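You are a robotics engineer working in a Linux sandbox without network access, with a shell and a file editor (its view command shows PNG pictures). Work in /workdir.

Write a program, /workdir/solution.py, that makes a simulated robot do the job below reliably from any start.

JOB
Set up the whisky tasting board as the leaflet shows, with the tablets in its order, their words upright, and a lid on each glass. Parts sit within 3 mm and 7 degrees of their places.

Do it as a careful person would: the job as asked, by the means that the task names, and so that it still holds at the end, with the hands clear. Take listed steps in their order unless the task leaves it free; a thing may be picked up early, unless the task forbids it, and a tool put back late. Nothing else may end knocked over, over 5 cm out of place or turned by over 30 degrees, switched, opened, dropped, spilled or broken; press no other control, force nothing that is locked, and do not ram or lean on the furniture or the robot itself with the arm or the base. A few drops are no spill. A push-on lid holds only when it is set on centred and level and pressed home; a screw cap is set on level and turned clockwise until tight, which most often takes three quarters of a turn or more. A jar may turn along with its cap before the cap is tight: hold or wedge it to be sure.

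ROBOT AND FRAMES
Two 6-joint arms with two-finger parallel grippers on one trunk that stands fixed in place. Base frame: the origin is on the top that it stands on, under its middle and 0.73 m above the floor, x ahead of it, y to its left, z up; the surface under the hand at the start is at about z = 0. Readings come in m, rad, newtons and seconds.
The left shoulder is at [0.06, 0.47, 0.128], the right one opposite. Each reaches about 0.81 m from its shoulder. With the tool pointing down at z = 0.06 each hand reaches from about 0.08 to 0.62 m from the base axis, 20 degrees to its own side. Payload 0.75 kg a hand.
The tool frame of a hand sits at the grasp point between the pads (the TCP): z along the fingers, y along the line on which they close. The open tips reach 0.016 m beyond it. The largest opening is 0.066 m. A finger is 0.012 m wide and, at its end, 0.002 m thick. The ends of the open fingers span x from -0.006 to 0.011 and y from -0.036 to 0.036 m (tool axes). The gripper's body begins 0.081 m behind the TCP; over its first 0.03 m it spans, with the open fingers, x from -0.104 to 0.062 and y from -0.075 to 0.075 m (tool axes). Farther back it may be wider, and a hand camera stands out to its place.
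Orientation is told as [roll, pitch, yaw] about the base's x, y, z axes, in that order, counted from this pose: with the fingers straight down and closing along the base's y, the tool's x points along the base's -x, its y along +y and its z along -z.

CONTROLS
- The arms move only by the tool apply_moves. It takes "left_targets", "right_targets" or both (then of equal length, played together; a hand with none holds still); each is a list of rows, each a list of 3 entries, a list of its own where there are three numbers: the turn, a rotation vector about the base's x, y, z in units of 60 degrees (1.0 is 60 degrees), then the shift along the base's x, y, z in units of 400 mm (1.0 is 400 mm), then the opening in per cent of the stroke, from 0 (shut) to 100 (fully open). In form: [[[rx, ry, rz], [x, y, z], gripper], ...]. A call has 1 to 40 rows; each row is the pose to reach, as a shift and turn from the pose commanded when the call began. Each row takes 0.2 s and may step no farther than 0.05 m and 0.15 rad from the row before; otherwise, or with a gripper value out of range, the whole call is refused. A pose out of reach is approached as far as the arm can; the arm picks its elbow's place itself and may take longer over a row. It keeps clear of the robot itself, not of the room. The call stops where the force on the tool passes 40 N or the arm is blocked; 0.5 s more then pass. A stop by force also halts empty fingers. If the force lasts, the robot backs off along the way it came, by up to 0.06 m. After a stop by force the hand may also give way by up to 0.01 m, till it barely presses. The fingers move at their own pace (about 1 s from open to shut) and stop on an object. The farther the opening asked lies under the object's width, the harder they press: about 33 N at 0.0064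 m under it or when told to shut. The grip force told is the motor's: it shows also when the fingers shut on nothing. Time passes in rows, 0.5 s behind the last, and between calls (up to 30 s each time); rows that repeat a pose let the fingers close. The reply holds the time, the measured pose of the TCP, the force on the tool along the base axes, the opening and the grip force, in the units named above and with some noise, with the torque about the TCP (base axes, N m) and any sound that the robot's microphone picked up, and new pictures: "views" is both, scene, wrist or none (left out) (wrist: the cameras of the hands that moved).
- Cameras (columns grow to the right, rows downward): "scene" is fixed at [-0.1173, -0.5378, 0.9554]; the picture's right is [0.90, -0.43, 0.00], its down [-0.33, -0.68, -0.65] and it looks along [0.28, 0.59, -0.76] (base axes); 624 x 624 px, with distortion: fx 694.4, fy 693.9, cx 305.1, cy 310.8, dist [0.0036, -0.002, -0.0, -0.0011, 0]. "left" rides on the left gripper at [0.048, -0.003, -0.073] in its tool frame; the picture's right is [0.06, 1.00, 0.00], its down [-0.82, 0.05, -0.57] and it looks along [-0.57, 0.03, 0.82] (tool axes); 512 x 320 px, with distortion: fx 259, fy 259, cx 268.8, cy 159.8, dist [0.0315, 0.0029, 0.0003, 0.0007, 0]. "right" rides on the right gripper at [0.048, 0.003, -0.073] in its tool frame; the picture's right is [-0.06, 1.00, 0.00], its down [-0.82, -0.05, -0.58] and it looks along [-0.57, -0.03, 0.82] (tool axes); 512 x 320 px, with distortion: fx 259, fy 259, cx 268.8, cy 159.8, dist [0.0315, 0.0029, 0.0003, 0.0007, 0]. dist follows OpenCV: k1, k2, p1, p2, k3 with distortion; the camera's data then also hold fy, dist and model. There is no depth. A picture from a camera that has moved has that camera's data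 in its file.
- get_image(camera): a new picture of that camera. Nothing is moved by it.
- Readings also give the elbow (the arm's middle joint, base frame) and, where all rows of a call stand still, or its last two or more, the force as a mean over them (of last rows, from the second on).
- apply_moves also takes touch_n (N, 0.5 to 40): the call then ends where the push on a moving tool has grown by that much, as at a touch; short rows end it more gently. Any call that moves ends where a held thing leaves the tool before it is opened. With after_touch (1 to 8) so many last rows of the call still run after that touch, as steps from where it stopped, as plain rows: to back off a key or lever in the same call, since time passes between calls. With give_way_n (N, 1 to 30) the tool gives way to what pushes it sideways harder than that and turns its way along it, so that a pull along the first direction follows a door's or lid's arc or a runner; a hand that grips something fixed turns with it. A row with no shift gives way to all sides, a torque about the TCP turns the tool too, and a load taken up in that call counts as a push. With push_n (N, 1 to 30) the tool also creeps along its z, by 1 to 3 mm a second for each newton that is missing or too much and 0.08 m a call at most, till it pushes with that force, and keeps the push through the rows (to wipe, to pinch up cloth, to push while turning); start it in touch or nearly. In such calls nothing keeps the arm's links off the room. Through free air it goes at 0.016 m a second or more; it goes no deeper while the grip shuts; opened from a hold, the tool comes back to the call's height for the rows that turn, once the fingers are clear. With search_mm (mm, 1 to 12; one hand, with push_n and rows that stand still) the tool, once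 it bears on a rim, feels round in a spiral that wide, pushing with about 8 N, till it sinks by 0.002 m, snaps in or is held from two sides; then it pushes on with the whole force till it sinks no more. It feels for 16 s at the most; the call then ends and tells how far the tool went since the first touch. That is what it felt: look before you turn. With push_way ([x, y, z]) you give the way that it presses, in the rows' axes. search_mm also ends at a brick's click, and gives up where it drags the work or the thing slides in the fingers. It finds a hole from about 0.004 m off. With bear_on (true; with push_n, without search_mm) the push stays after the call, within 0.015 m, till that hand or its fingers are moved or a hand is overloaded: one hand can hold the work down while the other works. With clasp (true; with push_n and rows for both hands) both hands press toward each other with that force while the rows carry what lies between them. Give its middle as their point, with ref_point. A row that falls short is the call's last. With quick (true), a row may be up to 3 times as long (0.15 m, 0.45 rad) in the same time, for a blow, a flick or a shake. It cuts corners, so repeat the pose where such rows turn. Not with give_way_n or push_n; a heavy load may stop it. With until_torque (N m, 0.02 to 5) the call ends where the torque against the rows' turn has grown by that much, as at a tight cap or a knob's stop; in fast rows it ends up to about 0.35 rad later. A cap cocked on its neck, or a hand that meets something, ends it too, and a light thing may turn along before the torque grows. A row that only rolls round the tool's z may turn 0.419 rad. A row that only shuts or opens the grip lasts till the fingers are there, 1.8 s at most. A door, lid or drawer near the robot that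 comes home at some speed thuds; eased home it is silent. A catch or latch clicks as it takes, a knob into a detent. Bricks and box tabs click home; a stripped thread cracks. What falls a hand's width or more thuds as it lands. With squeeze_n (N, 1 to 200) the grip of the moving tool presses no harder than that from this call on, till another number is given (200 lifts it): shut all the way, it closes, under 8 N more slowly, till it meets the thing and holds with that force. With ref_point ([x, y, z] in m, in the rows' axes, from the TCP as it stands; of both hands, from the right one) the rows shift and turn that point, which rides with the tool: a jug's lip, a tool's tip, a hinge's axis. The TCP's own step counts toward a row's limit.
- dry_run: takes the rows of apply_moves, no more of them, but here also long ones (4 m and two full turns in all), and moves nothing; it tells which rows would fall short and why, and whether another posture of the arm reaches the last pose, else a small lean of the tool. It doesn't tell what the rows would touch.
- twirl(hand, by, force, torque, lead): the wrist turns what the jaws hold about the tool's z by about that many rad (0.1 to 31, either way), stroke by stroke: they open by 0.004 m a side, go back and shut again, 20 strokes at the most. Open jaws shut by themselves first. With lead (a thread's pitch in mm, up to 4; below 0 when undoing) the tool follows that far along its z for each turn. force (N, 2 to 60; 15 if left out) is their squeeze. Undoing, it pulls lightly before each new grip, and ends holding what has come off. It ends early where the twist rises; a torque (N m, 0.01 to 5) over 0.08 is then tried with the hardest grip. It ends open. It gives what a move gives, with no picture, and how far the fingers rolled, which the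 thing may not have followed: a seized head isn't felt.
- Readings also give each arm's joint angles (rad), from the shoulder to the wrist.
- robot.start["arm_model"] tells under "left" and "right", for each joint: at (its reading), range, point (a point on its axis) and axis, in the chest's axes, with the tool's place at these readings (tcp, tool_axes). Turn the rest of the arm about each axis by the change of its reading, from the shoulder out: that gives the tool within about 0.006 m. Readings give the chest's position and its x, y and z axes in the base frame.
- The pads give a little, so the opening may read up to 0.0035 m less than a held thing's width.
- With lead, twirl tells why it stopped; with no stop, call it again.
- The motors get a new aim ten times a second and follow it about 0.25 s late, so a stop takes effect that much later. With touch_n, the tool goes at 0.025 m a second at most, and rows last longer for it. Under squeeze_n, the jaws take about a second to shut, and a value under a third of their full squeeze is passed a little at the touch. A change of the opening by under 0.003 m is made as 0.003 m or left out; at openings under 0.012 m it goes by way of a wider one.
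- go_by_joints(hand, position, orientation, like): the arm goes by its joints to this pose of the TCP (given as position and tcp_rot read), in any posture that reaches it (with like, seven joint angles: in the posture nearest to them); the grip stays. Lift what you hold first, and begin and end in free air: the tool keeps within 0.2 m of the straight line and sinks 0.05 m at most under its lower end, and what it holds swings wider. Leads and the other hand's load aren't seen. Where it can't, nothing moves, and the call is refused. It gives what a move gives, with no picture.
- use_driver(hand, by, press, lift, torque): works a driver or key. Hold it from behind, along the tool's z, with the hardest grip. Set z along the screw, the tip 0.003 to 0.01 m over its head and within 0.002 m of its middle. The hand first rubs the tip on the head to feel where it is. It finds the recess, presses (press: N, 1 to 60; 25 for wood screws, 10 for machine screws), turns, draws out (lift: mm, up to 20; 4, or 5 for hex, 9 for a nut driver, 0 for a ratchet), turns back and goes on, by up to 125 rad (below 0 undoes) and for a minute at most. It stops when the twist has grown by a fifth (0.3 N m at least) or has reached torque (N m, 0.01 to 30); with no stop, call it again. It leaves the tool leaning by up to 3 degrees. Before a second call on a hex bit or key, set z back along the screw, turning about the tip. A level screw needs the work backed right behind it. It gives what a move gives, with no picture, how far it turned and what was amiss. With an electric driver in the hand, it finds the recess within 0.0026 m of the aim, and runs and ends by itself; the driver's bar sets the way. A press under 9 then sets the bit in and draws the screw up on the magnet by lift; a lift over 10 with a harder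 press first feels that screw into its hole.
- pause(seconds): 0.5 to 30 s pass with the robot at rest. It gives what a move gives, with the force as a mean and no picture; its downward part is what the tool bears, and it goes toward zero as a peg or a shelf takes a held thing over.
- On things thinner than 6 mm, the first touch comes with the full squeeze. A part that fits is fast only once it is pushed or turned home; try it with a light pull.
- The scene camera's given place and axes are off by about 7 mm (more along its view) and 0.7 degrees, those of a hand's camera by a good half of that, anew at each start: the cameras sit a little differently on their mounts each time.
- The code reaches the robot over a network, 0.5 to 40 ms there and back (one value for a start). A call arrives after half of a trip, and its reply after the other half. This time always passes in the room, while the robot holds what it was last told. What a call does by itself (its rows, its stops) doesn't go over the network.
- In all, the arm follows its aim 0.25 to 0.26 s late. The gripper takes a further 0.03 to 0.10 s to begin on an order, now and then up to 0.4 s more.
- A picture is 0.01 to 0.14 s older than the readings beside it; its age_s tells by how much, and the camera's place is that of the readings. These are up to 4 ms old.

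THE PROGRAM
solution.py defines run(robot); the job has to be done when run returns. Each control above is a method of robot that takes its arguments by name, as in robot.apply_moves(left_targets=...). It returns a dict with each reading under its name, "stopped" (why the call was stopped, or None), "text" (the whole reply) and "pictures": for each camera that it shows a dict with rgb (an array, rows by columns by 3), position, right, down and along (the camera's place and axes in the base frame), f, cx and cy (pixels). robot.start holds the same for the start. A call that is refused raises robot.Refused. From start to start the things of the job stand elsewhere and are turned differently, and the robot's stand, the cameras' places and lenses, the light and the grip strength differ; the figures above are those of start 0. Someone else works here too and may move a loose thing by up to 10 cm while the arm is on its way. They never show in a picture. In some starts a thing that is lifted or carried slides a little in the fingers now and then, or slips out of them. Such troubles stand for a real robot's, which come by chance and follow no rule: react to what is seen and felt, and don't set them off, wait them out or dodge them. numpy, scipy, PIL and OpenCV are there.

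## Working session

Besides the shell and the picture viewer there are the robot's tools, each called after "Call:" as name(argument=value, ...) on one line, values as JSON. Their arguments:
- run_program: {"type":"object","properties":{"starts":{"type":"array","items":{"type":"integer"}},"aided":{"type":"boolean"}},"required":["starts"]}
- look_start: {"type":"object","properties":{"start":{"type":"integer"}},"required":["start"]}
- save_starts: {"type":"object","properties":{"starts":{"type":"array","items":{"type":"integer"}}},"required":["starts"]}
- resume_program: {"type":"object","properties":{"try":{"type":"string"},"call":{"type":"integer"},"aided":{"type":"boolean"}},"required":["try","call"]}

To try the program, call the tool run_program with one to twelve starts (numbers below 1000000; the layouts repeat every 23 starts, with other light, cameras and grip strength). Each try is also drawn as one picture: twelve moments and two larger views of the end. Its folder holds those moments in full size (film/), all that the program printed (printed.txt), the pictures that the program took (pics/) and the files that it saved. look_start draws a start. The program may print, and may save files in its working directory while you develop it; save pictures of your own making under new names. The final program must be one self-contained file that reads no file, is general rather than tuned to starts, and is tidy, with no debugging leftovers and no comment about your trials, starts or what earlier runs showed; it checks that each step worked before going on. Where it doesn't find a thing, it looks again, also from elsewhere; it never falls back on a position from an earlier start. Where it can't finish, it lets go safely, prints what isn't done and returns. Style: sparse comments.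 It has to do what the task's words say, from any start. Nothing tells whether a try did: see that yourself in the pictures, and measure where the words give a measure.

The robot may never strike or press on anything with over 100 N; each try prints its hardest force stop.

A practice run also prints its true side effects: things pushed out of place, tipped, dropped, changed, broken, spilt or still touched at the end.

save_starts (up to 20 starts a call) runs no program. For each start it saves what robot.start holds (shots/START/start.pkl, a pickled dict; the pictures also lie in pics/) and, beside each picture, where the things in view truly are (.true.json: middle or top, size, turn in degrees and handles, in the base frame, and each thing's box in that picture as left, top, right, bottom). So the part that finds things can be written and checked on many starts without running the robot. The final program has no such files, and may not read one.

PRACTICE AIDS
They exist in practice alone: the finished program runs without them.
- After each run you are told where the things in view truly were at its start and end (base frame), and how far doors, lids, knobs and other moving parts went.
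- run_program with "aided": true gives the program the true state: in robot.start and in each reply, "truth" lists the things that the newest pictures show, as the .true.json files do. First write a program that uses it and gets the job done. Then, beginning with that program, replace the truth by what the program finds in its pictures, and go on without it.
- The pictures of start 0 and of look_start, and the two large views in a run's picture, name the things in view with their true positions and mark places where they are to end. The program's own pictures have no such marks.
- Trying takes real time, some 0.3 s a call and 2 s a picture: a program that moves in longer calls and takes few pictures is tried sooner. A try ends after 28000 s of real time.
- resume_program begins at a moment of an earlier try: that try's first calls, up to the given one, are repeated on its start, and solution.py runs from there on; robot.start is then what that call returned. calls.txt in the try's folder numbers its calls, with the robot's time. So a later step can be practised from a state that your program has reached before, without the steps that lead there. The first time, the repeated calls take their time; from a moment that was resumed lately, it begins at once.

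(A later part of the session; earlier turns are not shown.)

```bash
cd /workdir && cat src/k_handling.py src/l_job.py
```

```text
# ---------------------------------------------------------------- taking and putting

SQUEEZE = 20
HELD_PLAY = (2, 3, 2, 3, 1, 3)
# Searches for a thing that has slid: how much the picture is shrunk, the turns and shifts tried, and the fit's spreads.
SLIDES = [(1, grid([0], np.arange(-30, 31, 2), [0], np.arange(-9, 10), [0], np.arange(-8, 16)), FINE),
          (3, grid(np.arange(-27, 28, 3), np.arange(-36, 37, 3), [0], np.arange(-6, 7, 3), [0], np.arange(-6, 19, 3)), COARSE)]

Hold = namedtuple("Hold", "arm thing origin")


def fit_held(outline, pose, view):
    """Fits a thing between the fingers, where it was or, if that matches clearly better, where it has slid to."""
    view = view.copy(spare=3 * MM)
    pivot = view.tool @ shift(PAD)
    points = outline.seen_from((inverse(pose) @ view.pose)[:3, 3])[0]
    fits = [fit(outline, pose, [view], HELD_PLAY, pivot, spreads) for spreads in ((1.5, 1.5, 1.5), FINE)]

    def merit(found):
        moved = norm(carry(found.pose - pose, points), axis=1).mean()
        return found.closeness * min(found.count / (0.85 * fits[0].count + 1), 1) - min(0.025 * moved / MM, 0.15)

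    for shrink, steps, spreads in SLIDES:
        moves = pivot @ twist(steps * np.repeat([DEG, MM], 3)) @ inverse(pivot)
        total, sight = match(outline, pose, moves, [view.copy(shrink, 3 * MM)], 2)
        scores = total / (sight + 0.1 * shrink - 0.05)
        for _ in range(6 + 2 * shrink):
            pick = scores.argmax()
            scores[norm((steps - steps[pick]) * [0.5, 0.5, 0, 1, 0, 1], axis=1) < 2.5 + shrink / 2] = 0
            fits.append(fit(outline, moves[pick] @ pose, [view], HELD_PLAY, pivot, spreads))
        best = max(fits, key=merit)
        note("  slid?", fits[0].closeness, fits[0].count, best.closeness, best.count, delta(fits[0].pose, best.pose))
        if best.closeness > 0.6:
            break
    return best


def seen_from_above(thing):
    return thing.grip[2, 2] < -0.5


def has_slid(before, after):
    change = untwist(shift(-PAD) @ after @ inverse(before) @ shift(PAD))
    return norm(change[:3]) > 7 * DEG or norm(change[3:]) > 8 * MM


def foot_bias(pose, view):
    """The bowl bends the view of a held glass. Tells how to tip its fit so that the foot lies on its faint outline."""
    eye = (inverse(pose) @ view.pose)[:3, 3]
    arc = circle(26.3, 2, 150) * MM
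    clear = norm(np.cross(unit(arc - eye), Z * Glass.sites[0].waist - eye), axis=1) > 30.5 * MM
    arc = arc[clear & view.shows(view.project(carry(pose, arc)))]
    if len(arc) < 45:
        return np.eye(4)
    offsets = grid(*[np.arange(-15, 16) * 0.2 * MM] * 2, [0])
    light = np.log(view.image.mean(-1) + 15)
    inner, on, outer = (sample(light, view.project(carry(pose, arc * size + offsets[:, None]))) for size in (0.965, 1, 1.035))
    scores = np.sqrt(np.minimum(abs(inner + outer - 2 * on), 0.1)).mean(1)
    offset = offsets[scores.argmax()]
    note("foot", len(arc), offset / MM, scores.max() / np.median(scores))
    if scores.max() < 1.4 * np.median(scores) or norm(offset) > 2.7 * MM:
        return np.eye(4)
    top = shift(Z * Glass.height)
    return top @ twist(np.r_[np.cross(offset, Z) / Glass.height, 0, 0, 0]) @ inverse(top)


def advance(arm, held, goal, way, short, step=3 * MM, mouth=-np.inf):
    """Brings a frame that rides with the tool along the line through a goal, till it is so far short of it or meets something.

    It enters the mouth of a hole only when in line, and within it keeps to the line that it is on. Returns how far it
    still is from the goal, and by how much it pushes on.
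    """
    pushed, waits, target = 0.0, 0, goal[:3, 3]
    for _ in range(40):
        now = arm.pose @ held
        error = target - now[:3, 3]
        left = error @ way
        aside = error - way * left
        if left < mouth - 2.5 * MM:
            target, aside, mouth = target - aside, 0 * aside, -np.inf
        in_line, there = norm(aside) < (0.6 + 0.06 * waits) * MM or waits > 5, left < short + 1 * MM
        resisted = -arm.force @ way > (5.5 if pushed > 3 * MM else 13)
        if (there and in_line) or resisted or pushed > (1.5 if left < 1.2 * MM else 9) * MM:
            break
        waiting = there or (0 < left - mouth < 4 * MM and not in_line)
        ahead, waits = 0.0 if waiting else min(left - short, step), waits + waiting
        spin = Rotation.from_matrix(goal[:3, :3] @ now[:3, :3].T).as_rotvec()[2]
        loose = pushed < 1 * MM or -arm.force @ way < 5
        aside *= 0.7 * loose * (abs(aside) > 0.25 * MM)
        if arm.steer(now[:3, 3], way, ahead, aside, 0.6 * spin * (abs(spin) > 0.4 * DEG) * loose):
            raise Trouble("the %s hand was stopped" % arm.name)
        progress = (arm.pose @ held - now)[:3, 3] @ way
        pushed = max(pushed + ahead - progress, 0) if progress < max(0.45 * ahead, 0.5 * MM) else 0.0
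        note("  step", round(ahead / MM, 1), delta(goal, arm.pose @ held), arm.force, round(pushed / MM, 1))
    return (target - (arm.pose @ held)[:3, 3]) @ way, pushed


class Handler(Lookout):
    """Takes and puts things by sight."""

    def sight(self, arm, thing, least=0.42):
        view = arm.look()
        if self.refit(thing, [view]) < least:
            self.scene.things.remove(thing)
            raise Trouble("the %s is not where it was" % thing.name)
        return view

    def feel_hold(self, arm, thing):
        if abs(arm.width - thing.site.width) > 6 * MM:
            raise Trouble("the %s is not in the fingers" % thing.name)
        thing.pose = arm.pose @ thing.grip

    def check_hold(self, arm, thing):
        """Looks how the thing sits in the fingers now."""
        view = arm.look()
        self.feel_hold(arm, thing)
        outline = thing.kind.in_hand if seen_from_above(thing) else thing.kind.side_outline
        found = fit_held(outline, thing.pose @ inverse(thing.bias), view)
        note("in hand", thing.name, found.support, found.count, delta(thing.pose, found.pose @ thing.bias), arm.width / MM, mark(view, outline, found.pose))
        thing.pose = found.pose @ thing.bias
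        thing.grip = inverse(view.tool) @ thing.pose
        return view

    def check_board(self, view, near):
        """The board's pose as a view shows it, which holds best near a given spot."""
        self.scene.mask(view)
        fits = [fit(BOARD_OUTLINE, self.scene.board, [view], (0.1, 0.1, 0.3 * play, play, play, 0.5), shift(near[:3, 3]), spreads)
                for play, spreads in ((0.7, (2, 1.5, 1, 1)), (4, (8, 6, 4, 3, 2, 1.5, 1)))]
        moved = fits[1].count > 25 and fits[1].support > fits[0].support + 0.12
        found = fits[int(moved)]
        note("board", [round(float(f.support), 2) for f in fits], found.count, delta(near, found.pose @ inverse(self.scene.board) @ near), mark(view, BOARD_OUTLINE, found.pose))
        if found.count > 25 and found.support < 0.5:
            raise Trouble("the board is not where it was")
        if moved or (found.count > 80 and gap(near, found.pose @ inverse(self.scene.board) @ near) > 1 * MM):
            self.scene.move_board(found.pose)
        return found.pose

    def take(self, thing, plan):
        arm, grip, kind = plan.arm, plan.grip, thing.kind
        arm.opening = plan.site.opening
        self.go(arm, arm.state_of(backed(thing.pose @ inverse(grip), kind.hover)))
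        self.sight(arm, thing)
        tool = thing.pose @ inverse(grip)
        arm.slide(backed(tool, 15 * MM))
        left, pushed = advance(arm, np.eye(4), tool, tool[:3, 2], 0.5 * MM, 4 * MM)
        if left > 3.5 * MM:
            raise Trouble("the fingers don't get round the %s" % thing.name)
        if -arm.force @ tool[:3, 2] > 8:
            arm.steer(tool[:3, 3], tool[:3, 2], -pushed - 1.5 * MM, np.zeros(3))
        self.sight(arm, thing, 0.3)
        note("in tool", delta(grip, inverse(arm.pose) @ thing.pose))
        arm.grip(0, squeeze_n=SQUEEZE)
        note("gripped", arm.width / MM, arm.reply[arm.name + "_grip_force"], delta(tool, arm.pose))
        self.held = Hold(arm, thing, thing.pose)
        thing.site, thing.grip, thing.place, thing.bias = plan.site, inverse(arm.pose) @ thing.pose, None, np.eye(4)
        self.feel_hold(arm, thing)
        if arm.slide(raised(arm.pose, kind.depth + 22 * MM)):
            raise Trouble("lifting the %s was stopped" % thing.name)
        view = self.check_hold(arm, thing)
        if kind is Glass and seen_from_above(thing):
            thing.bias = foot_bias(thing.pose, view)
            thing.grip = thing.grip @ thing.bias

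    def locate(self, view, place, goal):
        """Where a view puts a goal on the board. A lid goes by the rim of its glass."""
        scene, local = self.scene, inverse(self.scene.board) @ goal
        glass = place.under and scene.holder(place.under)
        scene.mask(view, [glass])
        bare = view.free.copy()
        board = self.check_board(view, goal)
        if not glass:
            return board @ local
        view.free, pose = bare, board @ place.under.local
        found = fit(Glass.outline, glass.pose, [view], (0.05, 0.05, 0.05, 1, 1, 0.3), spreads=FINE)
        note("rim", found.support, found.count, delta(pose, found.pose), mark(view, Glass.outline, found.pose))
        if found.count > 15 and found.support > 0.7:
            glass.pose = shift((found.pose - glass.pose)[:3, 3] * [1, 1, 0]) @ glass.pose
        return shift((glass.pose - pose)[:3, 3] * [0.7, 0.7, 0]) @ board @ local

    def replan(self, arm, thing, goals):
        """The easiest of these goals for a thing as it sits in the fingers now."""
        tools = goals @ inverse(thing.grip)
        costs = stance_costs(self.space(arm, thing.site.opening, without=[thing]), thing.kind, tools)
        costs += 3 * norm((arm.state_of(tools) - arm.state) * STRIDE, axis=1)
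        note("REPLAN", costs.min())
        if np.isinf(costs.min()):
            raise Trouble("there is no room to set the %s down" % thing.name)
        return Plan(costs.min(), arm, thing.site, thing.grip, goals[costs.argmin()])

    def put(self, thing, plan, depth, place=None):
        """Lowers the held thing to a goal that lies so deep in a hole, and lets it go once it bears there."""
        arm, kind, scene, board = plan.arm, thing.kind, self.scene, self.scene.board

        def goal():
            return scene.board @ inverse(board) @ plan.goal if place else plan.goal

        def aim():
            view = self.check_hold(arm, thing)
            return self.locate(view, place, goal()) if place else goal()

        nudge, misses, there = np.zeros(3), 0, False
        for _ in range(8):
            if has_slid(plan.grip, thing.grip):
                plan, board, there = self.replan(arm, thing, turned_alike(kind, goal())), scene.board, False
            if not there:
                self.go(arm, arm.state_of(raised(goal(), depth + 28 * MM) @ inverse(thing.grip)), load_of(kind, thing.grip), [thing])
            spot, there = aim(), True
            if has_slid(plan.grip, thing.grip):
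                continue
            arm.slide(raised(spot, depth + 16 * MM) @ inverse(thing.grip), 4 * MM)
            advance(arm, thing.grip, spot, -Z, depth + 7 * MM)
            grip, spot = thing.grip, shift(nudge) @ aim()
            if has_slid(grip, thing.grip):
                arm.slide(raised(arm.pose, 20 * MM))
                continue
            grip = thing.grip
            left, pushed = advance(arm, grip, spot, -Z, -(6 if depth else 14) * MM, 2 * MM, depth or -np.inf)
            bears = pushed > 0 or arm.force[2] > 13
            arm.steer(thing.pose[:3, 3], -Z, -pushed, np.zeros(3))
            (self.feel_hold if kind is Tablet else self.check_hold)(arm, thing)
            height = max(left, (thing.pose - spot)[2, 3] - 1.5 * MM)
            note("DOWN", left / MM, pushed / MM, delta(spot, thing.pose), arm.force)
            off = max(gap(spot, thing.pose) / (5 * MM), tilt_of(inverse(spot) @ thing.pose) / (6 * DEG))
            if bears and (height < 0.45 * depth and off < 1 if depth else height < 10 * MM and off < 2):
                return self.release(arm, thing)
            # A thing that bears on one side of a rim swings toward that side.
            swing = (thing.pose - arm.pose @ grip)[:3, 3] * [1, 1, 0]
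            nudge = 1.1 * MM * (-unit(swing) if norm(swing) > 1 * MM else turn(2, 2.4 * misses) @ X * (misses > 0))
            arm.slide(raised(arm.pose, depth + 25 * MM - left))
            misses += 1
            if misses == 5:
                break
        raise Trouble("the %s does not go home" % thing.name)

    def release(self, arm, thing):
        arm.grip(thing.site.opening)
        note("released", delta(thing.pose, arm.pose @ thing.grip))
        self.held = None
        arm.slide(backed(arm.pose, thing.kind.hover))

    def spots(self, thing, margin, clear_of=()):
        """Some poses on the free table."""
        area = self.free(margin, [thing]) & ((MAP_XY > [0.06, -0.2]) & (MAP_XY < [0.5, 0.6])).all(-1)
        for point in clear_of:
            area &= norm(MAP_XY - point[:2], axis=-1) > 0.15
        cells = peaks(self.rng.random(area.shape) * area, 0.03, 40)
        return [upright(*MAP_XY[cell], 0, self.rng.uniform(-np.pi, np.pi)) for cell in cells if area[cell]]

    def set_back(self, arm, thing, origin):
        """Sets a held thing down where it stood, else on the free table, else wherever it comes to bear."""
        kind = thing.kind
        choices = [[origin]] if tilt_of(origin) < 0.1 else []
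        if kind is not Tablet:
            spots = self.spots(thing, 45 * MM)
            choices += [spots, [spot @ kind.resting(kind.righting) for spot in spots]]
        for spots in filter(None, choices):
            with suppress(Trouble):
                self.feel_hold(arm, thing)
                goals = np.concatenate([turned_alike(kind, spot) for spot in spots])
                return self.put(thing, self.replan(arm, thing, goals), 10 * MM * (kind is Tablet))
        note("let go", arm.width / MM)
        with suppress(Trouble):
            self.feel_hold(arm, thing)
            arm.slide(raised(arm.pose, -arm.pose[2, 3]), touch_n=8)
        self.focus, self.held = arm.pose[:3, 3], None
        self.scene.things.remove(thing)
        arm.grip(thing.site.opening)

    def let_go(self):
        """Empties the hands and takes them up."""
        if self.held:
            self.set_back(*self.held)
        for arm in self.arms:
            if arm.state[2] < CRUISE - 0.02:
                arm.slide(backed(arm.pose, 0.05))


# ---------------------------------------------------------------- the job

RELAY_COST = 1.5


@contextmanager
def trying(arm, tool):
    """Marks a stance as one to shun if the work there goes wrong."""
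    try:
        yield
    except Trouble:
        arm.failures.append(arm.state_of(tool))
        raise


class Job(Handler):
    def __init__(self, robot):
        super().__init__(robot)
        self.held, self.focus, self.tries = None, None, Counter()

    def plan(self, thing, start, end, exact=False, without=()):
        """The best way to bring a thing from one pose to another with one grip, or None."""
        kind, plans = thing.kind, []
        for site in kind.sites if tilt_of(start) > 0.5 else kind.sites[:1]:
            for arm in self.arms:
                space = self.space(arm, site.opening, without=[thing, *without])
                plans += plan_moves(space, kind, site, start, turned_alike(kind, end), (20 if exact else 45) * DEG)
        return min(plans, key=lambda plan: plan.cost, default=None)

    def relay(self, thing, goal, clear_of=()):
        """The best plan to set a thing down on the table so that it can go on to its goal from there, or None.

        A fallen thing may also be let go aslant, to right itself, or be laid where it can be stood up.
        """
        kind, spots = thing.kind, self.spots(thing, 45 * MM, clear_of)
        stages = [(spot, spot, goal, 1) for spot in spots]
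        if thing.fallen:
            lying, aslant = kind.resting(*kind.lying), kind.resting(kind.righting)
            stages += [(spot @ aslant, spot, goal, 2.5) for spot in spots]
            stages += [(spot @ lying, spot @ lying, spot @ aslant, 3) for spot in self.spots(thing, 15 * MM + kind.height / 2, clear_of)]
        options = []
        for put, rest, then, moves in stages:
            first = self.plan(thing, thing.pose, put)
            second = first and self.plan(thing, rest, then, then is goal)
            if second:
                options.append(first._replace(cost=first.cost + second.cost + moves * RELAY_COST + 2 * gap(put, thing.pose)))
        return min(options, key=lambda plan: plan.cost, default=None)

    def blocker(self, thing, start, end, others):
        """Which of some other things has to go first so that a thing can be brought from one pose to another, or None."""
        near = [other for other in others if other is not thing and other.kind is not Tablet]
        near = sorted(near, key=lambda other: min(gap(other.pose, start), gap(other.pose, end)))[:4]
        if near and not self.plan(thing, start, end):
            for group in [[other] for other in near] + [near]:
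                if self.plan(thing, start, end, without=group):
                    return group[0]
        return None

    def move(self, thing, plan, place):
        note("MOVE", thing.name, plan.arm.name, plan.cost, "pitch", plan.arm.state_of(thing.pose @ inverse(plan.grip))[4] / DEG, plan.arm.state_of(plan.goal @ inverse(plan.grip))[4] / DEG, "from", thing.pose[:3, 3] / MM, "to", plan.goal[:3, 3] / MM, bool(place))
        self.focus = thing.middle
        with trying(plan.arm, thing.pose @ inverse(plan.grip)):
            self.take(thing, plan)
        self.focus = plan.goal[:3, 3]
        with trying(plan.arm, plan.goal @ inverse(plan.grip)):
            self.put(thing, plan, thing.kind.depth if place else 0, place)
        view = self.sight(plan.arm, thing)
        if place:
            # Only a lid has play enough to sit too far off.
            play = (2.7 + 0.5 * self.tries[place.name] if place.under else 6) * MM
            self.tries[place.name] += 1
            self.settle(thing, place, self.check_board(view, plan.goal), play)

    def set_aside(self, thing, clear_of=(), waiting=()):
        """Moves a thing to the free table, after whatever keeps the hands from it."""
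        scene = self.scene
        place = thing.place or next(place for place in scene.open_places() if place.kind is thing.kind)
        for _ in range(4):
            self.focus = thing.middle
            plan = self.plan(thing, thing.pose, thing.pose) and self.relay(thing, scene.goal(place), clear_of)
            if plan:
                return self.move(thing, plan, None)
            covered = [scene.holder(other.place.under) for other in scene.things if other.place and other.place.under]
            other = self.blocker(thing, thing.pose, thing.pose, [other for other in scene.things if other not in [*covered, *waiting]])
            if not other:
                break
            self.set_aside(other, [*clear_of, thing.middle], [*waiting, thing])
        raise Trouble("no way was found to move the %s" % thing.name)

    def fill(self, place):
        """Makes the next move toward filling a place."""
        scene, goal = self.scene, self.scene.goal(place)
        loose = [thing for thing in scene.things if not thing.place]
        fitting = [thing for thing in loose if (thing.kind, thing.tint) == (place.kind, place.tint)]
        self.focus = fitting[0].middle if fitting else goal[:3, 3]
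        squatters = [thing for thing in loose if gaps_at(thing.solids(), goal[None], place.kind.balls)[0] < 0]
        free = [thing for thing in fitting if not set(squatters) - {thing}]
        options = [(self.plan(thing, thing.pose, goal, True), thing, place) for thing in free]
        if place.kind is not Tablet and not any(plan and plan.cost < 3.5 for plan, _, _ in options):
            options += [(self.relay(thing, goal), thing, None) for thing in free]
        options = [option for option in options if option[0]]
        if options:
            plan, thing, place = min(options, key=lambda option: option[0].cost)
            return self.move(thing, plan, place)
        for thing in fitting:
            other = self.blocker(thing, thing.pose, goal, loose) or self.blocker(thing, goal, goal, loose)
            if other:
                return self.set_aside(other, [thing.middle, goal[:3, 3]])
        for thing in squatters + fitting:
            if thing.kind is not Tablet:
                return self.set_aside(thing, [goal[:3, 3]])
        raise Trouble("no way was found to bring the %s" % place.name)

    def work(self):
        """Fills the places in their order, and ends when a last look finds them all filled."""
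        self.survey()
        troubles = 0
        for _ in range(50):
            try:
                fallen = [thing for thing in self.scene.things if thing.fallen]
                if fallen:
                    self.set_aside(fallen[0])
                elif self.scene.open_places():
                    self.fill(self.scene.open_places()[0])
                else:
                    self.inspect()
                    if not self.scene.open_places():
                        return
            except Trouble as trouble:
                note("TROUBLE", trouble)
                troubles += 1
                if troubles > 10:
                    raise
                self.let_go()
                self.look_again(self.focus)
        raise Trouble("it took too many moves")


def run(robot):
    job = Job(robot)
    try:
        job.work()
    except (Trouble, robot.Refused) as trouble:
        undone = ", ".join(place.name for place in job.scene.open_places())
        print("Stopped: %s. Not done: %s." % (trouble, undone or ("the last check" if job.scene.places else "the whole board")))
        job.let_go()
    for arm in job.arms:
        with suppress(Trouble):
            job.park(arm)
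```

```bash
cd /workdir && cat src/b_arm.py src/h_motion.py; cat dev/build.py dev/wrap.py dev/lib.py
```

```text
# ---------------------------------------------------------------- the arms

KINK = 0.196
WRIST_TO_TOOL = np.array([[0.0, 0, 1], [0, 1, 0], [-1, 0, 0]])
JOINT_LOW = np.array([-170, -95, 30, -150, 12, -165]) * DEG
JOINT_HIGH = np.array([170, 66, 170, 150, 121, 165]) * DEG
FULL_OPENING = 66 * MM
DEAD_BAND = np.array([0.13, 0.9, 0.4, 0.2, 0.25, 0.2]) * DEG
SAG = np.array([0, -0.65, 0, 0, -0.5, 0]) * DEG
LIGHT_JOINTS = [0, 3, 4, 5]


class Arm:
    """Kinematics and motion of one arm. Poses are true ones: the readings plus the calibration."""

    def __init__(self, robot, name):
        self.robot, self.name = robot, name
        model = robot.start["arm_model"][name]
        points = np.array(model["point"] + [model["tcp"]])
        self.shoulder = points[1] + robot.start["chest position"]
        self.upper, self.fore, self.hand = (norm(points[a] - points[b]) for a, b in ((1, 3), (3, 5), (5, 7)))
        self.seat, self.offsets, self.sense = np.eye(4), np.zeros(6), np.zeros(6)
        self.opening = FULL_OPENING
        foot = upright(*self.shoulder[:2])
        self.base = [Solid(foot, 0, 0.02, 0.105), Solid(foot, 0, 0.15, 0.072)]
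        self.core = Solid(foot, -0.1, 0.046)
        self.failures = []
        self.read(robot.start)
        self.command, self.adrift = self.forward(self.joints), True
        picture = robot.start["pictures"][name]
        self.given_mount = inverse(self.command) @ camera_pose(picture)
        self.mount = self.given_mount

    def links(self, q):
        waist = turn(2, q[..., 0])
        elbow = self.shoulder + self.upper * (waist @ turn(1, q[..., 1] + KINK))[..., 2]
        corner = self.shoulder + self.upper * np.cos(KINK) * (waist @ turn(1, q[..., 1]))[..., 2]
        return corner, elbow, waist @ turn(1, q[..., 1] + q[..., 2] - np.pi / 2)

    def forward(self, q):
        _, elbow, fore = self.links(q)
        R = fore @ turn(0, q[..., 3]) @ turn(1, q[..., 4]) @ turn(0, q[..., 5]) @ WRIST_TO_TOOL
        return frame(R, elbow + self.fore * fore[..., 0] + self.hand * R[..., 2])

    def solve(self, T):
        d = T[..., :3, 3] - self.hand * T[..., :3, 2] - self.shoulder
        a, b, c = self.upper, self.fore, norm(d, axis=-1)
        q = np.zeros(d.shape[:-1] + (6,))
        q[..., 0] = np.arctan2(d[..., 1], d[..., 0])
        lift = np.arccos(np.clip((a * a + c * c - b * b) / (2 * a * c), -1, 1))
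        q[..., 1] = np.arccos(d[..., 2] / c) - lift - KINK
        q[..., 2] = np.pi + KINK - np.arccos(np.clip((a * a + b * b - c * c) / (2 * a * b), -1, 1))
        R = np.swapaxes(self.links(q)[2], -1, -2) @ T[..., :3, :3] @ WRIST_TO_TOOL.T
        q[..., 3] = np.arctan2(R[..., 1, 0], -R[..., 2, 0])
        q[..., 4] = np.arccos(np.clip(R[..., 0, 0], -1, 1))
        q[..., 5] = np.arctan2(R[..., 0, 1], R[..., 0, 2])
        return q

    def read(self, reply):
        self.reply = reply
        roll, pitch, yaw = reply[self.name + "_tcp_rot"]
        self.joints = self.solve(tool_pose([*reply[self.name + "_position"], yaw, pitch, roll]))
        self.width = reply[self.name + "_gripper_width"]
        self.force = np.array(reply[self.name + "_contact_force"])

    def true_pose(self, joints):
        return self.seat @ self.forward(joints + self.offsets)

    def joints_for(self, T):
        return self.solve(inverse(self.seat) @ T) - self.offsets

    def true_links(self, joints):
        """The shoulder, the back corner of the upper arm, the elbow and the wrist."""
        corner, elbow, fore = self.links(joints + self.offsets)
        spots = np.broadcast_arrays(self.shoulder, corner, elbow, elbow + self.fore * fore[..., 0])
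        return carry(self.seat, np.stack(spots, -2))

    @property
    def pose(self):
        return self.true_pose(self.joints)

    @property
    def state(self):
        return self.state_of(self.pose)

    def state_of(self, T):
        R = T[..., :3, :3] @ TOOL_DOWN
        q = self.solve(T)
        yaw = np.arctan2(R[..., 1, 0], R[..., 0, 0])
        natural = q[..., 0] - q[..., 5]
        angles = [natural + wrap(yaw - natural), -np.arcsin(R[..., 2, 0]), np.arctan2(R[..., 2, 1], R[..., 2, 2])]
        return np.concatenate([T[..., :3, 3], np.stack(angles, -1)], -1)

    def anchor(self):
        """Rows count from the commanded pose, which is not told. Where it is in doubt, this sets it anew."""
        if self.adrift:
            command = self.forward(self.joints + SAG)
            x, y, z, yaw, pitch, roll = self.state_of(command).tolist()
            with suppress(self.robot.Refused):
                self.read(self.robot.go_by_joints(hand=self.name, position=[x, y, z], orientation=[roll, pitch, wrap(yaw)],
                                                  like=self.reply[self.name + "_joint angles"]))
                self.command, self.adrift = command, bool(self.reply["stopped"])
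            note("anchor", self.name, self.adrift, delta(command, self.forward(self.joints)))

    def send(self, commands, **options):
        """Plays commanded poses as rows; tells whether they were stopped or fell short."""
        steps, last = [], self.command
        for T in commands:
            rotation, move = Rotation.from_matrix(T[:3, :3] @ last[:3, :3].T).as_rotvec(), T[:3, 3] - last[:3, 3]
            count = int(max(norm(rotation) / 0.14, norm(move) / 0.045)) + 1
            for k in np.arange(1, count + 1) / count:
                steps.append(frame(Rotation.from_rotvec(rotation * k).as_matrix() @ last[:3, :3], last[:3, 3] + move * k))
            last = T
        for first in range(0, len(steps), 40):
            part = np.array(steps[first:first + 40])
            turns = Rotation.from_matrix(part[:, :3, :3] @ self.command[:3, :3].T).as_rotvec() / (60 * DEG)
            shifts = (part[:, :3, 3] - self.command[:3, 3]) / 0.4
            grip = float(np.clip(100 * self.opening / FULL_OPENING, 0, 100))
            rows = [[r.round(7).tolist(), s.round(7).tolist(), grip] for r, s in zip(turns, shifts)]
            self.read(self.robot.apply_moves(**{self.name + "_targets": rows}, **options))
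            if self.reply["stopped"] or any("out of reach" in key for key in self.reply):
                note("STOPPED", self.name, self.reply["stopped"], [value for key, value in self.reply.items() if "out of reach" in key])
                self.command, self.adrift = self.forward(self.joints), True
                return True
            self.command = part[-1]
        return False

    def glide(self, poses, **options):
        """Passes through true poses, leading each joint by what its weight and friction hold back."""
        path = self.joints_for(np.array(poses))
        last, lead, commands = self.joints, self.solve(self.command) - self.joints, []
        for q in path:
            move = np.clip((q - last) / (0.25 * DEG), -1, 1)
            wanted = SAG + DEAD_BAND * np.sign(move)
            lead = lead + 0.7 * abs(move) * (wanted - lead)
            self.sense = self.sense + 0.7 * abs(move) * (np.sign(move) - self.sense)
            commands.append(self.forward(q + lead))
            last = q
        return self.send(commands, **options)

    def follow(self, states, room, pace):
        """Follows a way, slowly at its ends and where there is little room."""
        changes = np.diff(states, axis=0)
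        steps = norm(changes * STRIDE, axis=1)
        done = np.cumsum(steps) - steps / 2
        speed = np.minimum(np.clip(room[1:], 8 * MM, pace), 4 * MM + 0.45 * np.minimum(done, steps.sum() - done))
        rows = np.r_[0, np.cumsum(np.maximum(steps / speed, norm(changes[:, 3:], axis=1) / 0.12) + 1e-6)]
        at = np.linspace(0, rows[-1], int(rows[-1]) + 2)[1:]
        return self.glide(tool_pose(np.stack([np.interp(at, rows, column) for column in states.T], 1)))

    def steer(self, point, way, ahead, aside, spin=0.0):
        """Moves a point of the hand a little. What goes aside is left to the waist and the wrist, which stick least."""
        slopes = untwist(shift(-point) @ self.true_pose(self.joints + 1e-4 * np.eye(6)) @ inverse(self.pose) @ shift(point)).T / 1e-4
        weights = np.diag([1 / DEG, 1 / DEG, 10 / DEG, 20 / MM, 20 / MM, 20 / MM])
        weights[3:, 3:] -= 19.5 / MM * np.outer(way, way)
        change = np.linalg.lstsq(slopes, np.r_[0, 0, 0, way * ahead], 1e-3)[0]
        change[LIGHT_JOINTS] += np.linalg.lstsq(weights @ slopes[:, LIGHT_JOINTS], weights @ np.r_[0, 0, spin, aside], None)[0]
        sense = np.where(abs(change) > 0.015 * DEG, np.sign(change), self.sense)
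        change, self.sense = change + 0.45 * DEAD_BAND * (sense - self.sense), sense
        return self.send([self.forward(self.solve(self.command) + change)])

    def slide(self, goal, step=5 * MM, **options):
        """Goes straight to a pose nearby."""
        start = self.pose
        rotation, move = Rotation.from_matrix(goal[:3, :3] @ start[:3, :3].T).as_rotvec(), goal[:3, 3] - start[:3, 3]
        count = int(max(norm(move) / step, norm(rotation) / 0.05)) + 1
        shares = np.arange(1, count + 1)[:, None] / count
        turns = Rotation.from_rotvec(rotation * shares).as_matrix()
        return self.glide(frame(turns @ start[:3, :3], start[:3, 3] + move * shares), **options)

    def grip(self, opening, **options):
        self.opening = opening
        return self.send([self.command], **options)

    def look(self):
        self.send([self.command], views="wrist")
        return View(self, self.reply["pictures"][self.name])

    def solids(self):
        """What the other arm has to keep clear of."""
        shoulder, corner, elbow, wrist = self.true_links(self.joints)
        hand = Solid(self.pose @ shift([-0.025, 0, 0]), -0.16, 0.02, 0.06, (0.03, 0.02))
        return self.base + [rod(shoulder, corner, 0.05), rod(elbow, wrist, 0.05), hand]


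def camera_pose(picture):
    axes = np.array([picture["right"], picture["down"], picture["along"]]).T
    return frame(Rotation.from_matrix(axes).as_matrix(), picture["position"])




# ---------------------------------------------------------------- moving and looking round

CRUISE = 0.19


class Hands:
    """Moves both arms through the known scene."""

    def __init__(self, robot):
        self.arms = [Arm(robot, name) for name in ("left", "right")]
        self.lens = {arm: View(arm, robot.start["pictures"][arm.name]) for arm in self.arms}
        self.scene = Scene()
        self.rng = np.random.default_rng(0)

    def other(self, arm):
        return self.arms[arm is self.arms[0]]

    def space(self, arm, opening=None, load=None, without=()):
        solids = self.scene.solids(without) + self.other(arm).base
        return Space(arm, solids, arm.opening if opening is None else opening, load)

    def park(self, arm):
        side = np.sign(arm.shoulder[1])
        spot = np.array([arm.shoulder[0] + 0.27, arm.shoulder[1] - side * 0.04, 0.29, 0, 0, 0])
        if norm(arm.state[:3] - spot[:3]) > 0.05:
            self.go(arm, spot)

    def go(self, arm, state, load=None, without=()):
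        other = self.other(arm)
        if abs(other.state[1]) < 0.3 and abs(state[1] - arm.shoulder[1]) > 0.1:
            self.park(other)
        for _ in range(3):
            arm.anchor()
            space = self.space(arm, load=load, without=without)
            space.solids += other.solids()
            way = space.route(arm.state, state, CRUISE if load is None else 0, steady=load is not None)
            if way is None:
                raise Trouble("no free way for the %s arm" % arm.name)
            arm.follow(*way, 35 * MM if load is None else 22 * MM)
            if arm.reply["stopped"] and load is not None:
                raise Trouble("carrying was stopped: %s" % arm.reply["stopped"])
            arm.anchor()
            note("arrived", norm((arm.state - state) * STRIDE) / MM)
            if norm((arm.state - state) * STRIDE) < 25 * MM:
                return
        raise Trouble("the %s arm was stopped on its way" % arm.name)

    def vantages(self, arm, targets, heights):
        """Free states round the targets, and how well the camera sees each target from them."""
        count = 3000
        low, high = targets.min(0) - 0.15, targets.max(0) + 0.15
        states = self.rng.uniform([*low[:2], heights[0], -2.6, -45 * DEG, 0], [*high[:2], heights[1], 2.6, 30 * DEG, 0], (count, 6))
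        out = states[:, :2] - arm.shoulder[:2]
        states[:, 3] += np.arctan2(out[:, 1], out[:, 0])
        states = states[self.space(arm, FULL_OPENING).room(states) > 30 * MM]
        cameras = tool_pose(states) @ arm.mount
        seen = carry(inverse(cameras), targets)
        steep = (cameras[:, 2, 3:] - targets[:, 2]) / norm(seen, axis=-1)
        shown = self.lens[arm].shows(self.lens[arm].pixels(seen)) & (seen[..., 2] > 0.05)
        return states, shown * np.clip((steep - 0.55) / 0.3, 0, 1)

    def tour(self, arm, states):
        views, states = [], list(states)
        arm.opening = FULL_OPENING
        while states:
            nearest = np.argmin([norm((s - arm.state) * STRIDE) for s in states])
            with suppress(Trouble):
                self.go(arm, states.pop(nearest))
                views.append(arm.look())
        return views

    def look_over(self, arm, targets, count, heights=(0.2, 0.33)):
        """Takes views that between them show all targets from above."""
        states, quality = self.vantages(arm, targets, heights)
        need, chosen = np.ones(len(targets)), []
        for _ in range(min(count, len(states))):
            gain = quality @ need
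            for i in chosen:
                gain *= np.clip(norm((states - states[i]) * STRIDE, axis=1) / 0.1, 0, 1)
            chosen.append(gain.argmax())
            need *= 1 - 0.7 * quality[chosen[-1]]
        return self.tour(arm, states[chosen])

    def look_at_board(self, arm, board, count):
        """Takes views of the board from postures that differ as much as they can."""
        targets = carry(board, BOARD_OUTLINE.creases[::4, :3])
        states, quality = self.vantages(arm, targets, (0.17, 0.32))
        states = states[np.argsort(-np.minimum(3 * quality, 1).mean(1))[:50]]
        joints = arm.joints_for(tool_pose(states)) * [2, 2, 2, 1, 1.5, 0.5]
        chosen = [0]
        while len(chosen) < min(count, len(states)):
            chosen.append(np.min([norm(joints - joints[i], axis=1) for i in chosen], 0).argmax())
        return self.tour(arm, states[chosen])

    def look_round(self):
        views = []
        for arm, span, count in zip(self.arms[::-1], ((-0.27, 0.1), (0.0, 0.6)), (8, 14)):
            targets = grid(np.arange(0.02, 0.62, 0.03), np.arange(*span, 0.03), [0, 0.125])
            views += self.look_over(arm, targets, count)
        return views
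"""build.py [final] | build.py exp FILE : writes solution.py"""
import sys,glob,re,json
src=sorted(glob.glob('/workdir/src/*.py'))
s=''.join(open(f).read() for f in src)
if sys.argv[1:2]==['final']:
    s=re.sub(r'(?m)^ *note\(.*\n','',s)
else:
    if sys.argv[1:2]==['exp']:
        T={}
        for k in range(23):
            d={}
            for c in('scene','left','right'):
                for t in json.load(open(f'/workdir/shots/{k}/pics/000_{c}.true.json'))['things']: d[t['name'],tuple(t['centre'])]={a:t[a] for a in('name','centre','size','yaw','tilt','foot_top_z')}
            T[k]=list(d.values())
        s+='\nTRUTH=%r\n'%T+''.join(open(f).read() for f in sys.argv[2:])
    s+=open('/workdir/dev/wrap.py').read()
compile(s,'solution.py','exec')
open('/workdir/solution.py','w').write(s);print(len(s.splitlines()),'lines')


# ---- development wrapper
import pickle as _pickle, traceback as _tb
_notes=[]
class _Rec:
    def __init__(s,r): s._r=r; s.start=r.start; s.Refused=r.Refused; s.log=[('start',{},dict(r.start))]
    def __getattr__(s,n):
        f=getattr(s._r,n)
        def g(**k):
            try: o=f(**k)
            except s.Refused as e:
                s.log.append((n,k,{'refused':str(e)})); raise
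            s.log.append((n,k,dict(o)))
            if 'truth' in o: s.truth=o['truth']
            return o
        return g
_rec=None
def note(*a):
    with np.printoptions(precision=2,suppress=True,linewidth=200):
        _notes.append('%d '%(len(_rec.log)-1 if _rec else 0)+' '.join('%.2f'%x if isinstance(x,float) else str(x) for x in a))
_marks=[];_states=[]
def delta(A,B):
    """world-axis rotation (deg) and shift (mm) from A to B"""
    return np.r_[Rotation.from_matrix(B[:3,:3]@A[:3,:3].T).as_rotvec()/DEG,(B-A)[:3,3]/MM].round(1)
def mark(view,outline,pose):
    T=inverse(view.pose)@pose;uv=view.pixels(carry(T,outline.seen_from(inverse(T)[:3,3])[0]))
    _marks.append((len(_rec.log)-1 if _rec else 0,view.arm.name,uv[view.shows(uv)].astype(np.float32),pose));return ''
def dump(w):
    _states.append(({a.name:(a.offsets,a.mount,a.seat) for a in w.arms},w.scene.board));return ' '.join('%s%s'%(t.name,(t.pose[:3,3]/MM).round().astype(int)) for t in w.scene.things)
_run=run
def run(robot):
    global _rec
    _rec=_Rec(robot)
    try: _run(_rec)
    except Exception:
        _notes.append(_tb.format_exc()); raise
    finally:
        open('notes.txt','w').write('\n'.join(_notes)+'\n')
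        for n,k,o in _rec.log:
            o.pop('text',None)
            if 'pictures' in o: o['pictures']={c:{a:(cv2.imencode('.png',b)[1] if a=='rgb' else b) for a,b in p.items()} for c,p in o['pictures'].items()}
        _pickle.dump(_rec.log,open('log.pkl','wb'));_pickle.dump((_marks,_states),open('marks.pkl','wb'))
import glob,pickle,sys,os,json,time
sys.path.insert(0,'/workdir/tmp')
from mo import montage
def note(*a):
    with np.printoptions(precision=2,suppress=True,linewidth=200): print(*['%.2f'%x if isinstance(x,float) else x for x in a])
for _f in sorted(glob.glob('/workdir/src/*.py')): exec(compile(open(_f).read(),_f,'exec'))
np.set_printoptions(precision=2,suppress=True,linewidth=200)
class Still:
    def __init__(s,start): s.start=start
def load(run):
    L=pickle.load(open(glob.glob(f'/workdir/runs/{run}*/log.pkl')[0] if not os.path.exists(f'/workdir/runs/{run}/log.pkl') else f'/workdir/runs/{run}/log.pkl','rb'))
    for n,k,o in L:
        for p in o.get('pictures',{}).values():
            if p['rgb'].ndim<3: p['rgb']=cv2.imdecode(p['rgb'],1)
    return L
def shot(s): return pickle.load(open(f'/workdir/shots/{s}/start.pkl','rb'))
def truth(s):
    T={}
    for c in('scene','left','right'):
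        for t in json.load(open(f'/workdir/shots/{s%23}/pics/000_{c}.true.json'))['things']: T[t['name'],tuple(t['centre'])]=t
    return list(T.values())
def views_of(L):
    R=Still(L[0][2]);A={h:Arm(R,h) for h in('left','right')};V=[]
    for i,(n,k,o) in enumerate(L):
        if n=='apply_moves':
            for h,p in o.get('pictures',{}).items():
                if h in A: A[h].read(o);v=View(A[h],p);v.i=i;v.o=o;V.append(v)
    return A,V
def bgr(v,gain=1): return np.clip(v.image[...,::-1]*gain,0,255).astype(np.uint8).copy()
def draw(im,v,outline,pose,k=1,col=(255,0,255),camera=None,off=(0,0)):
    T=inverse(v.pose if camera is None else camera)@pose;P,M,K=outline.seen_from(inverse(T)[:3,3]);uv=v.pixels(carry(T,P));ok=v.shows(uv)
    for u in uv[ok]: cv2.circle(im,tuple((((u-off+.5)*k-.5)*16).astype(int)),12,col,-1,cv2.LINE_AA,4)
    return im
def crop(v,outline,pose,size=400,gain=1.3,camera=None,both=False):
    T=inverse(v.pose if camera is None else camera)@pose;uv=v.pixels(carry(T,outline.seen_from(inverse(T)[:3,3])[0]));uv=np.clip(uv,0,v.size);c=(uv.min(0)+uv.max(0))/2;R=np.ptp(uv,axis=0).max()*.6+4;k=size/2/R;off=c-R
    im=cv2.warpAffine(bgr(v,gain),np.array([[k,0,k*(.5-off[0])-.5],[0,k,k*(.5-off[1])-.5]]),(size,size),flags=cv2.INTER_CUBIC);raw=im.copy()
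    draw(im,v,outline,pose,k,camera=camera,off=off);cv2.putText(im,str(getattr(v,'i','')),(3,14),0,.5,(0,255,255));return np.hstack([raw,im]) if both else im
def survey(k):
    A,V=views_of(load(f'010_start{k}'));B,c=pickle.load(open('/workdir/tmp/cal.pkl','rb'))[k]
    for h,a in A.items(): a.offsets,a.mount,a.seat=c[h]
    for v in V: v.place()
    return A,V,B
SURVEYS=(25,26,28,31,32,36,37,38,40,44)
def calibrated(run,k,upto=10**9):
    A,V=views_of(load(run));arms=list(A.values());b=[t for t in truth(k) if t['name']=='tasting board'][0];TB=upright(*b['centre'][:2],0,b['yaw']*DEG)
    W=[v for v in V if v.width>.06 and v.i<upto];S=[s for s in[sight_board(v,[TB],True)[1] for v in W] if s]
    F=[sight_fingers([v for v in W if v.arm is a]) for a in arms];B,m=calibrate(arms,TB,S,F)
    for v in V: v.place();v.maps={}
    return A,V,B
def plane(views,T,us,vs,med=True):
    P=carry(T,grid(vs,us,[0])[:,[1,0,2]]).reshape(len(vs),len(us),3);C=[]
    for v in views:
        c,ok=colours_at(v,P,-1);C.append(np.where(ok[...,None],c,np.nan))
    return np.nan_to_num(np.nanmedian(C,0))[...,::-1].astype(np.uint8).copy()
import warnings;warnings.simplefilter('ignore')
def restored(run,state=-1):
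    """arms (calibrated as in the run), views by call number, board, marks by call number"""
    A,V=views_of(load(run));M,S=pickle.load(open(f'/workdir/runs/{run}/marks.pkl','rb'));c,B=S[state][:2]
    for h,a in A.items(): a.offsets,a.mount,a.seat=c[h]
    for v in V: v.place()
    K={}
    for m in M: K.setdefault(m[0],[]).append(m[3])
    return A,{v.i:v for v in V},B,K
def delta(A,B): return np.r_[Rotation.from_matrix(B[:3,:3]@A[:3,:3].T).as_rotvec()/DEG,(B-A)[:3,3]/MM].round(1)
def mark(*a): return ''
def dump(w): return ' '.join('%s%s'%(t.name,(t.pose[:3,3]/MM).round().astype(int)) for t in w.scene.things)
def surveyed(run,quiet=True):
    """a Job as it was after the survey, worked out anew from the run's views and calibration"""
    global note
    A,V,B,K=restored(run,0);N=open(f'/workdir/runs/{run}/notes.txt').read().splitlines();n=int([l for l in N if 'STATE' in l][0].split()[0])
    L=load(run);J=Job(Still(L[0][2]));J.arms=[A['left'],A['right']];J.lens={a:View(a,L[0][2]['pictures'][a.name]) for a in J.arms}
    for a in J.arms: a.read(L[n][2])
    W=[v for i,v in V.items() if i<=n];J.look_round=lambda:W;J.calibrate=lambda v:0;J.scene.board=B;old=note
    if quiet: note=lambda*a:0
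    J.survey();note=old;J.V,J.K,J.W=V,K,W
    return J
```

```bash
cd /workdir && cat tmp/drop.py tmp/cfg.py tmp/dr.py tmp/f4.py tmp/f5.py tmp/fd.py dev/sum.py; ls -la runs/019*/log.pkl runs/020*/log.pkl tmp/flip.pkl
```

```text
# ---- practice only: drop the carried thing once
import os as _os
_drng=np.random.default_rng(int.from_bytes(_os.urandom(4),'big'))
class _Dropper:
    def __init__(s,arm): s.arm,s.r=arm,arm.robot;s.Refused=s.r.Refused
    def __getattr__(s,n): return getattr(s.r,n)
    def apply_moves(s,**k):
        a=s.arm;rows=k[a.name+'_targets'];a.robot=s.r
        i=int(_drng.integers(min(3,len(rows)-1),len(rows)))
        g=min(100,100*(a.width+5*MM)/FULL_OPENING)
        rows=[[r[0],r[1],g if j>=i else r[2]] for j,r in enumerate(rows[:i+2])]
        o=s.r.apply_moves(**{a.name+'_targets':rows})
        s.r.pause(seconds=1.5)
        o=dict(s.r.apply_moves(**{a.name+'_targets':[[[0,0,0],[0,0,0],0]]}));o['stopped']='injected drop row %d'%i
        t=s.r.get_image(camera='scene').get('truth',[])
        s.job.lost=[x for x in t if x['tilt']>8 and 'leaflet' not in x['name']]
        note('DROPPED',s.job.held.thing.name,'at',(a.pose@s.job.held.thing.grip)[:3,3]/MM,[(x['name'],x['centre'],x['yaw'],x['tilt']) for x in s.job.lost])
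        return o
_go0=Hands.go
def _go(self,arm,state,load=None,without=()):
    if load is not None and self.held:
        th=self.held.thing;n=self.__dict__.setdefault('ndrop',Counter())
        if n[th.kind.name]<DROPS.get(th.kind.name,0) and tilt_of(th.pose)<.2 and not self.__dict__.get('just'):
            n[th.kind.name]+=1;self.just=SPACED;arm.anchor();arm.robot=_Dropper(arm);arm.robot.job=self
    return _go0(self,arm,state,load,without)
Hands.go=_go
_settle0=Lookout.settle
def _settle(self,*a,**k):
    self.just=False;return _settle0(self,*a,**k)
Lookout.settle=_settle
_la0=Lookout.look_again
def _la(self,spot):
    for x in self.__dict__.get('lost',[]) if SKIP else []:
        kind={'lid':Lid,'jug':Jug,'tablet':Tablet,'glass':Glass}[x['name'].split()[-1]];key=(x['name'],tuple(np.round(x['centre'],2)))
        gone=self.__dict__.setdefault('gone',set())
        if key in gone or kind.name not in SKIP: continue
        gone.add(key)
        ps=[p for p in self.scene.open_places() if p.kind is kind and (kind is not Tablet or p.tint==x['name'].split()[0])]
        if ps: self.scene.places.remove(ps[0]);self.scene.fixed.append(Solid(upright(*x['centre'][:2]),0,.05 if kind in(Jug,Glass) else .03,.035))
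    return _la0(self,spot)
Lookout.look_again=_la
_fill0=Job.fill
class _Done(Exception): pass
def _fill(self,place):
    if place.kind.name in globals().get('STOP',()): raise Trouble('x') if 0 else _Done()
    return _fill0(self,place)
Job.fill=_fill
_work0=Job.work
def _work(self):
    with suppress(_Done): _work0(self)
Job.work=_work
DROPS=dict(glass=3);SKIP=();SPACED=True
STOP=('lid',)
import glob,sys,re
for d in sorted(glob.glob('runs/%s*'%sys.argv[1])):
    print(d[5:]);seen=set()
    for l in open(d+'/notes.txt'):
        if 'DROPPED' in l:
            a,b=l.split('] ',1);new=[x for x in eval(b) if (x[0],round(x[1][0],2),round(x[1][1],2)) not in seen]
            seen|={(x[0],round(x[1][0],2),round(x[1][1],2)) for x in new}
            print('  ',re.sub(r'\.\d*','',a).replace('DROPPED',''),[(x[0].split()[-1],[round(1000*c) for c in x[1]],x[3]) for x in new])
exec(open('/workdir/tmp/fd.py').read())
name=sys.argv[1];kind={'lid':Lid,'jug':Jug,'glass':Glass}[name]
for d in drops(sys.argv[2],name):
    V=d['views'];
    for v in V: v.arm.table_hue=np.zeros(2)
    _,counts=vote(V,0.0,is_table);S=Scene();S.board=d['board'];area=WORK_AREA&(counts>2);t0=time.time()
    print(d['run'],d['n'],'true',(d['centre']/MM).round(),round(d['tilt']/DEG),len(V),'area %.2f'%(area.sum()*9e-6))
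    P=find_fallen(kind,V,[(0,area),(.019,area&S.over_board(.05))]);print('    ',[(carry(p,Z[None]*kind.height/2)[0]/MM).round() for p in P[:2]],'%ds'%(time.time()-t0),flush=True)
exec(open('/workdir/tmp/fd.py').read())
ims=[];out=[]
for name,kind in(('lid',Lid),('jug',Jug)):
  for d in drops('019',name):
    if d['tilt']<80*DEG: continue
    W=steep_views(d['views'],d['centre'],7);O=kind.side_outline;best=(0,)
    if not W: print('unseen',d['run'],d['n']);continue
    mv=shift(grid(*[np.arange(-12,13,2)*MM]*2,[0]))
    for H in headings(60):
        T=upright(*d['centre'][:2])@H@kind.resting(d['tilt']/DEG);t,s=match(O,T,mv,W,2);sc=t/(s+.5)
        if sc.max()>best[0]: best=(sc.max(),mv[sc.argmax()]@T)
    f=settle_fit(O,best[1],W,FALLEN_PLAY);print(d['run'],d['n'],len(W),best[0],f.support,f.count,delta(best[1],f.pose))
    ims+=[crop(v,O,f.pose,300,1.1) for v in (W*4)[:5]]
    for v in W: v.maps={};v.o=None;v.arm.robot=None;v.arm.reply=None
    out.append((name,W,f.pose))
montage(ims,'/workdir/tmp/a.png',5);pickle.dump(out,open('tmp/flip.pkl','wb'))
# dataset of dropped things: views after the drop and the true pose
exec(open('/workdir/dev/lib.py').read())
import re
def drops(prefix,name):
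    out=[]
    for d in sorted(glob.glob(f'/workdir/runs/{prefix}*')):
        run=d.split('/')[-1];N=open(d+'/notes.txt').read().splitlines();seen=set();got=[]
        for j,l in enumerate(N):
            if 'DROPPED' in l:
                a,b=l.split('] ',1);new=[x for x in eval(b) if (x[0],round(x[1][0],2),round(x[1][1],2)) not in seen]
                seen|={(x[0],round(x[1][0],2),round(x[1][1],2)) for x in new}
                new=[x for x in new if x[0].endswith(name) and name in a]
                if new:
                    n=int(l.split()[0]);st=[m for m in N[j:] if ' STATE ' in m]
                    if st: got.append((n,int(st[0].split()[0]),new[-1],st[0]))
        if got:
            A,V,B,K=restored(run,0);k=int(run.split('start')[1]);b=[t for t in truth(k) if t['name']=='tasting board'][0]
            C=B@inverse(upright(*b['centre'][:2],0,b['yaw']*DEG));C=shift(B[:3,3]-np.r_[b['centre'][:2],0]*1)
            for n,m,x,st in got:
                W=[v for i,v in V.items() if n<i<=m]
                out.append(dict(run=run,n=n,views=W,centre=carry(C,np.array([x[1]]))[0],tilt=x[3]*DEG,yaw=x[2],board=B,state=st,foot=None))
    return out
def tilted(kind,centre,tilt,heading): return shift(centre)@frame(turn(2,heading)@turn(1,tilt))@shift(-Z*kind.height/2)
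"""sum.py RUNPREFIX : one line per event"""
import sys,glob,re
for d in sorted(glob.glob(f'/workdir/runs/{sys.argv[1]}*')):
    out=[]
    try: N=open(d+'/notes.txt').read().splitlines()
    except Exception: print(d,'no notes');continue
    for l in N:
        w=l.split()
        if len(w)<2: continue
        if w[1]=='MOVE': out.append('%s:%s%s%s'%(w[0],w[2][:3],'' if w[-1]=='True' else '~','R' if ' right ' in l else ''))
        elif w[1]=='DOWN': out.append('v%.0f'%float(w[2]))
        elif w[1] in('TROUBLE','STOPPED','let'): out.append('\n   ['+l[:150]+']')
        elif w[1]=='in' and w[2]=='hand':
            v=list(map(float,re.search(r'\[(.*?)\]',l).group(1).split()));r=sum(x*x for x in v[:3])**.5;t=sum(x*x for x in v[3:])**.5
            if r>4 or t>3.5: out.append('<%s slid %.0fdeg %.0fmm s%s>'%(w[0],r,t,l.split('[')[0].split()[-2]))
        elif w[1]=='refit':
            v=list(map(float,re.findall(r'\[(.*?)\]',l)[1].split()));t=sum(x*x for x in v[3:5])**.5;s=max(eval('['+re.findall(r'\[(.*?)\]',l)[0]+']'))
            if t>5 or s<.6: out.append('<%s refit %.0fmm s%.2f>'%(w[0],t,s))
        elif 'Error' in l or 'Traceback' in l or 'Trouble:' in l: out.append('\n   !!'+l)
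    print(d.split('/')[-1],' '.join(out))
-rw-r--r-- 1 agent agent 39706022 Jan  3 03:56 runs/020_start10/log.pkl
-rw-r--r-- 1 agent agent 32370345 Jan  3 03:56 runs/020_start12/log.pkl
-rw-r--r-- 1 agent agent 36705717 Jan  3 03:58 runs/020_start2/log.pkl
-rw-r--r-- 1 agent agent 35652883 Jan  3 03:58 runs/020_start5/log.pkl
-rw-r--r-- 1 agent agent 39171622 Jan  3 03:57 runs/020_start8/log.pklls: cannot access 'runs/019*/log.pkl': No such file or directory
ls: cannot access 'tmp/flip.pkl': No such file or directory
```

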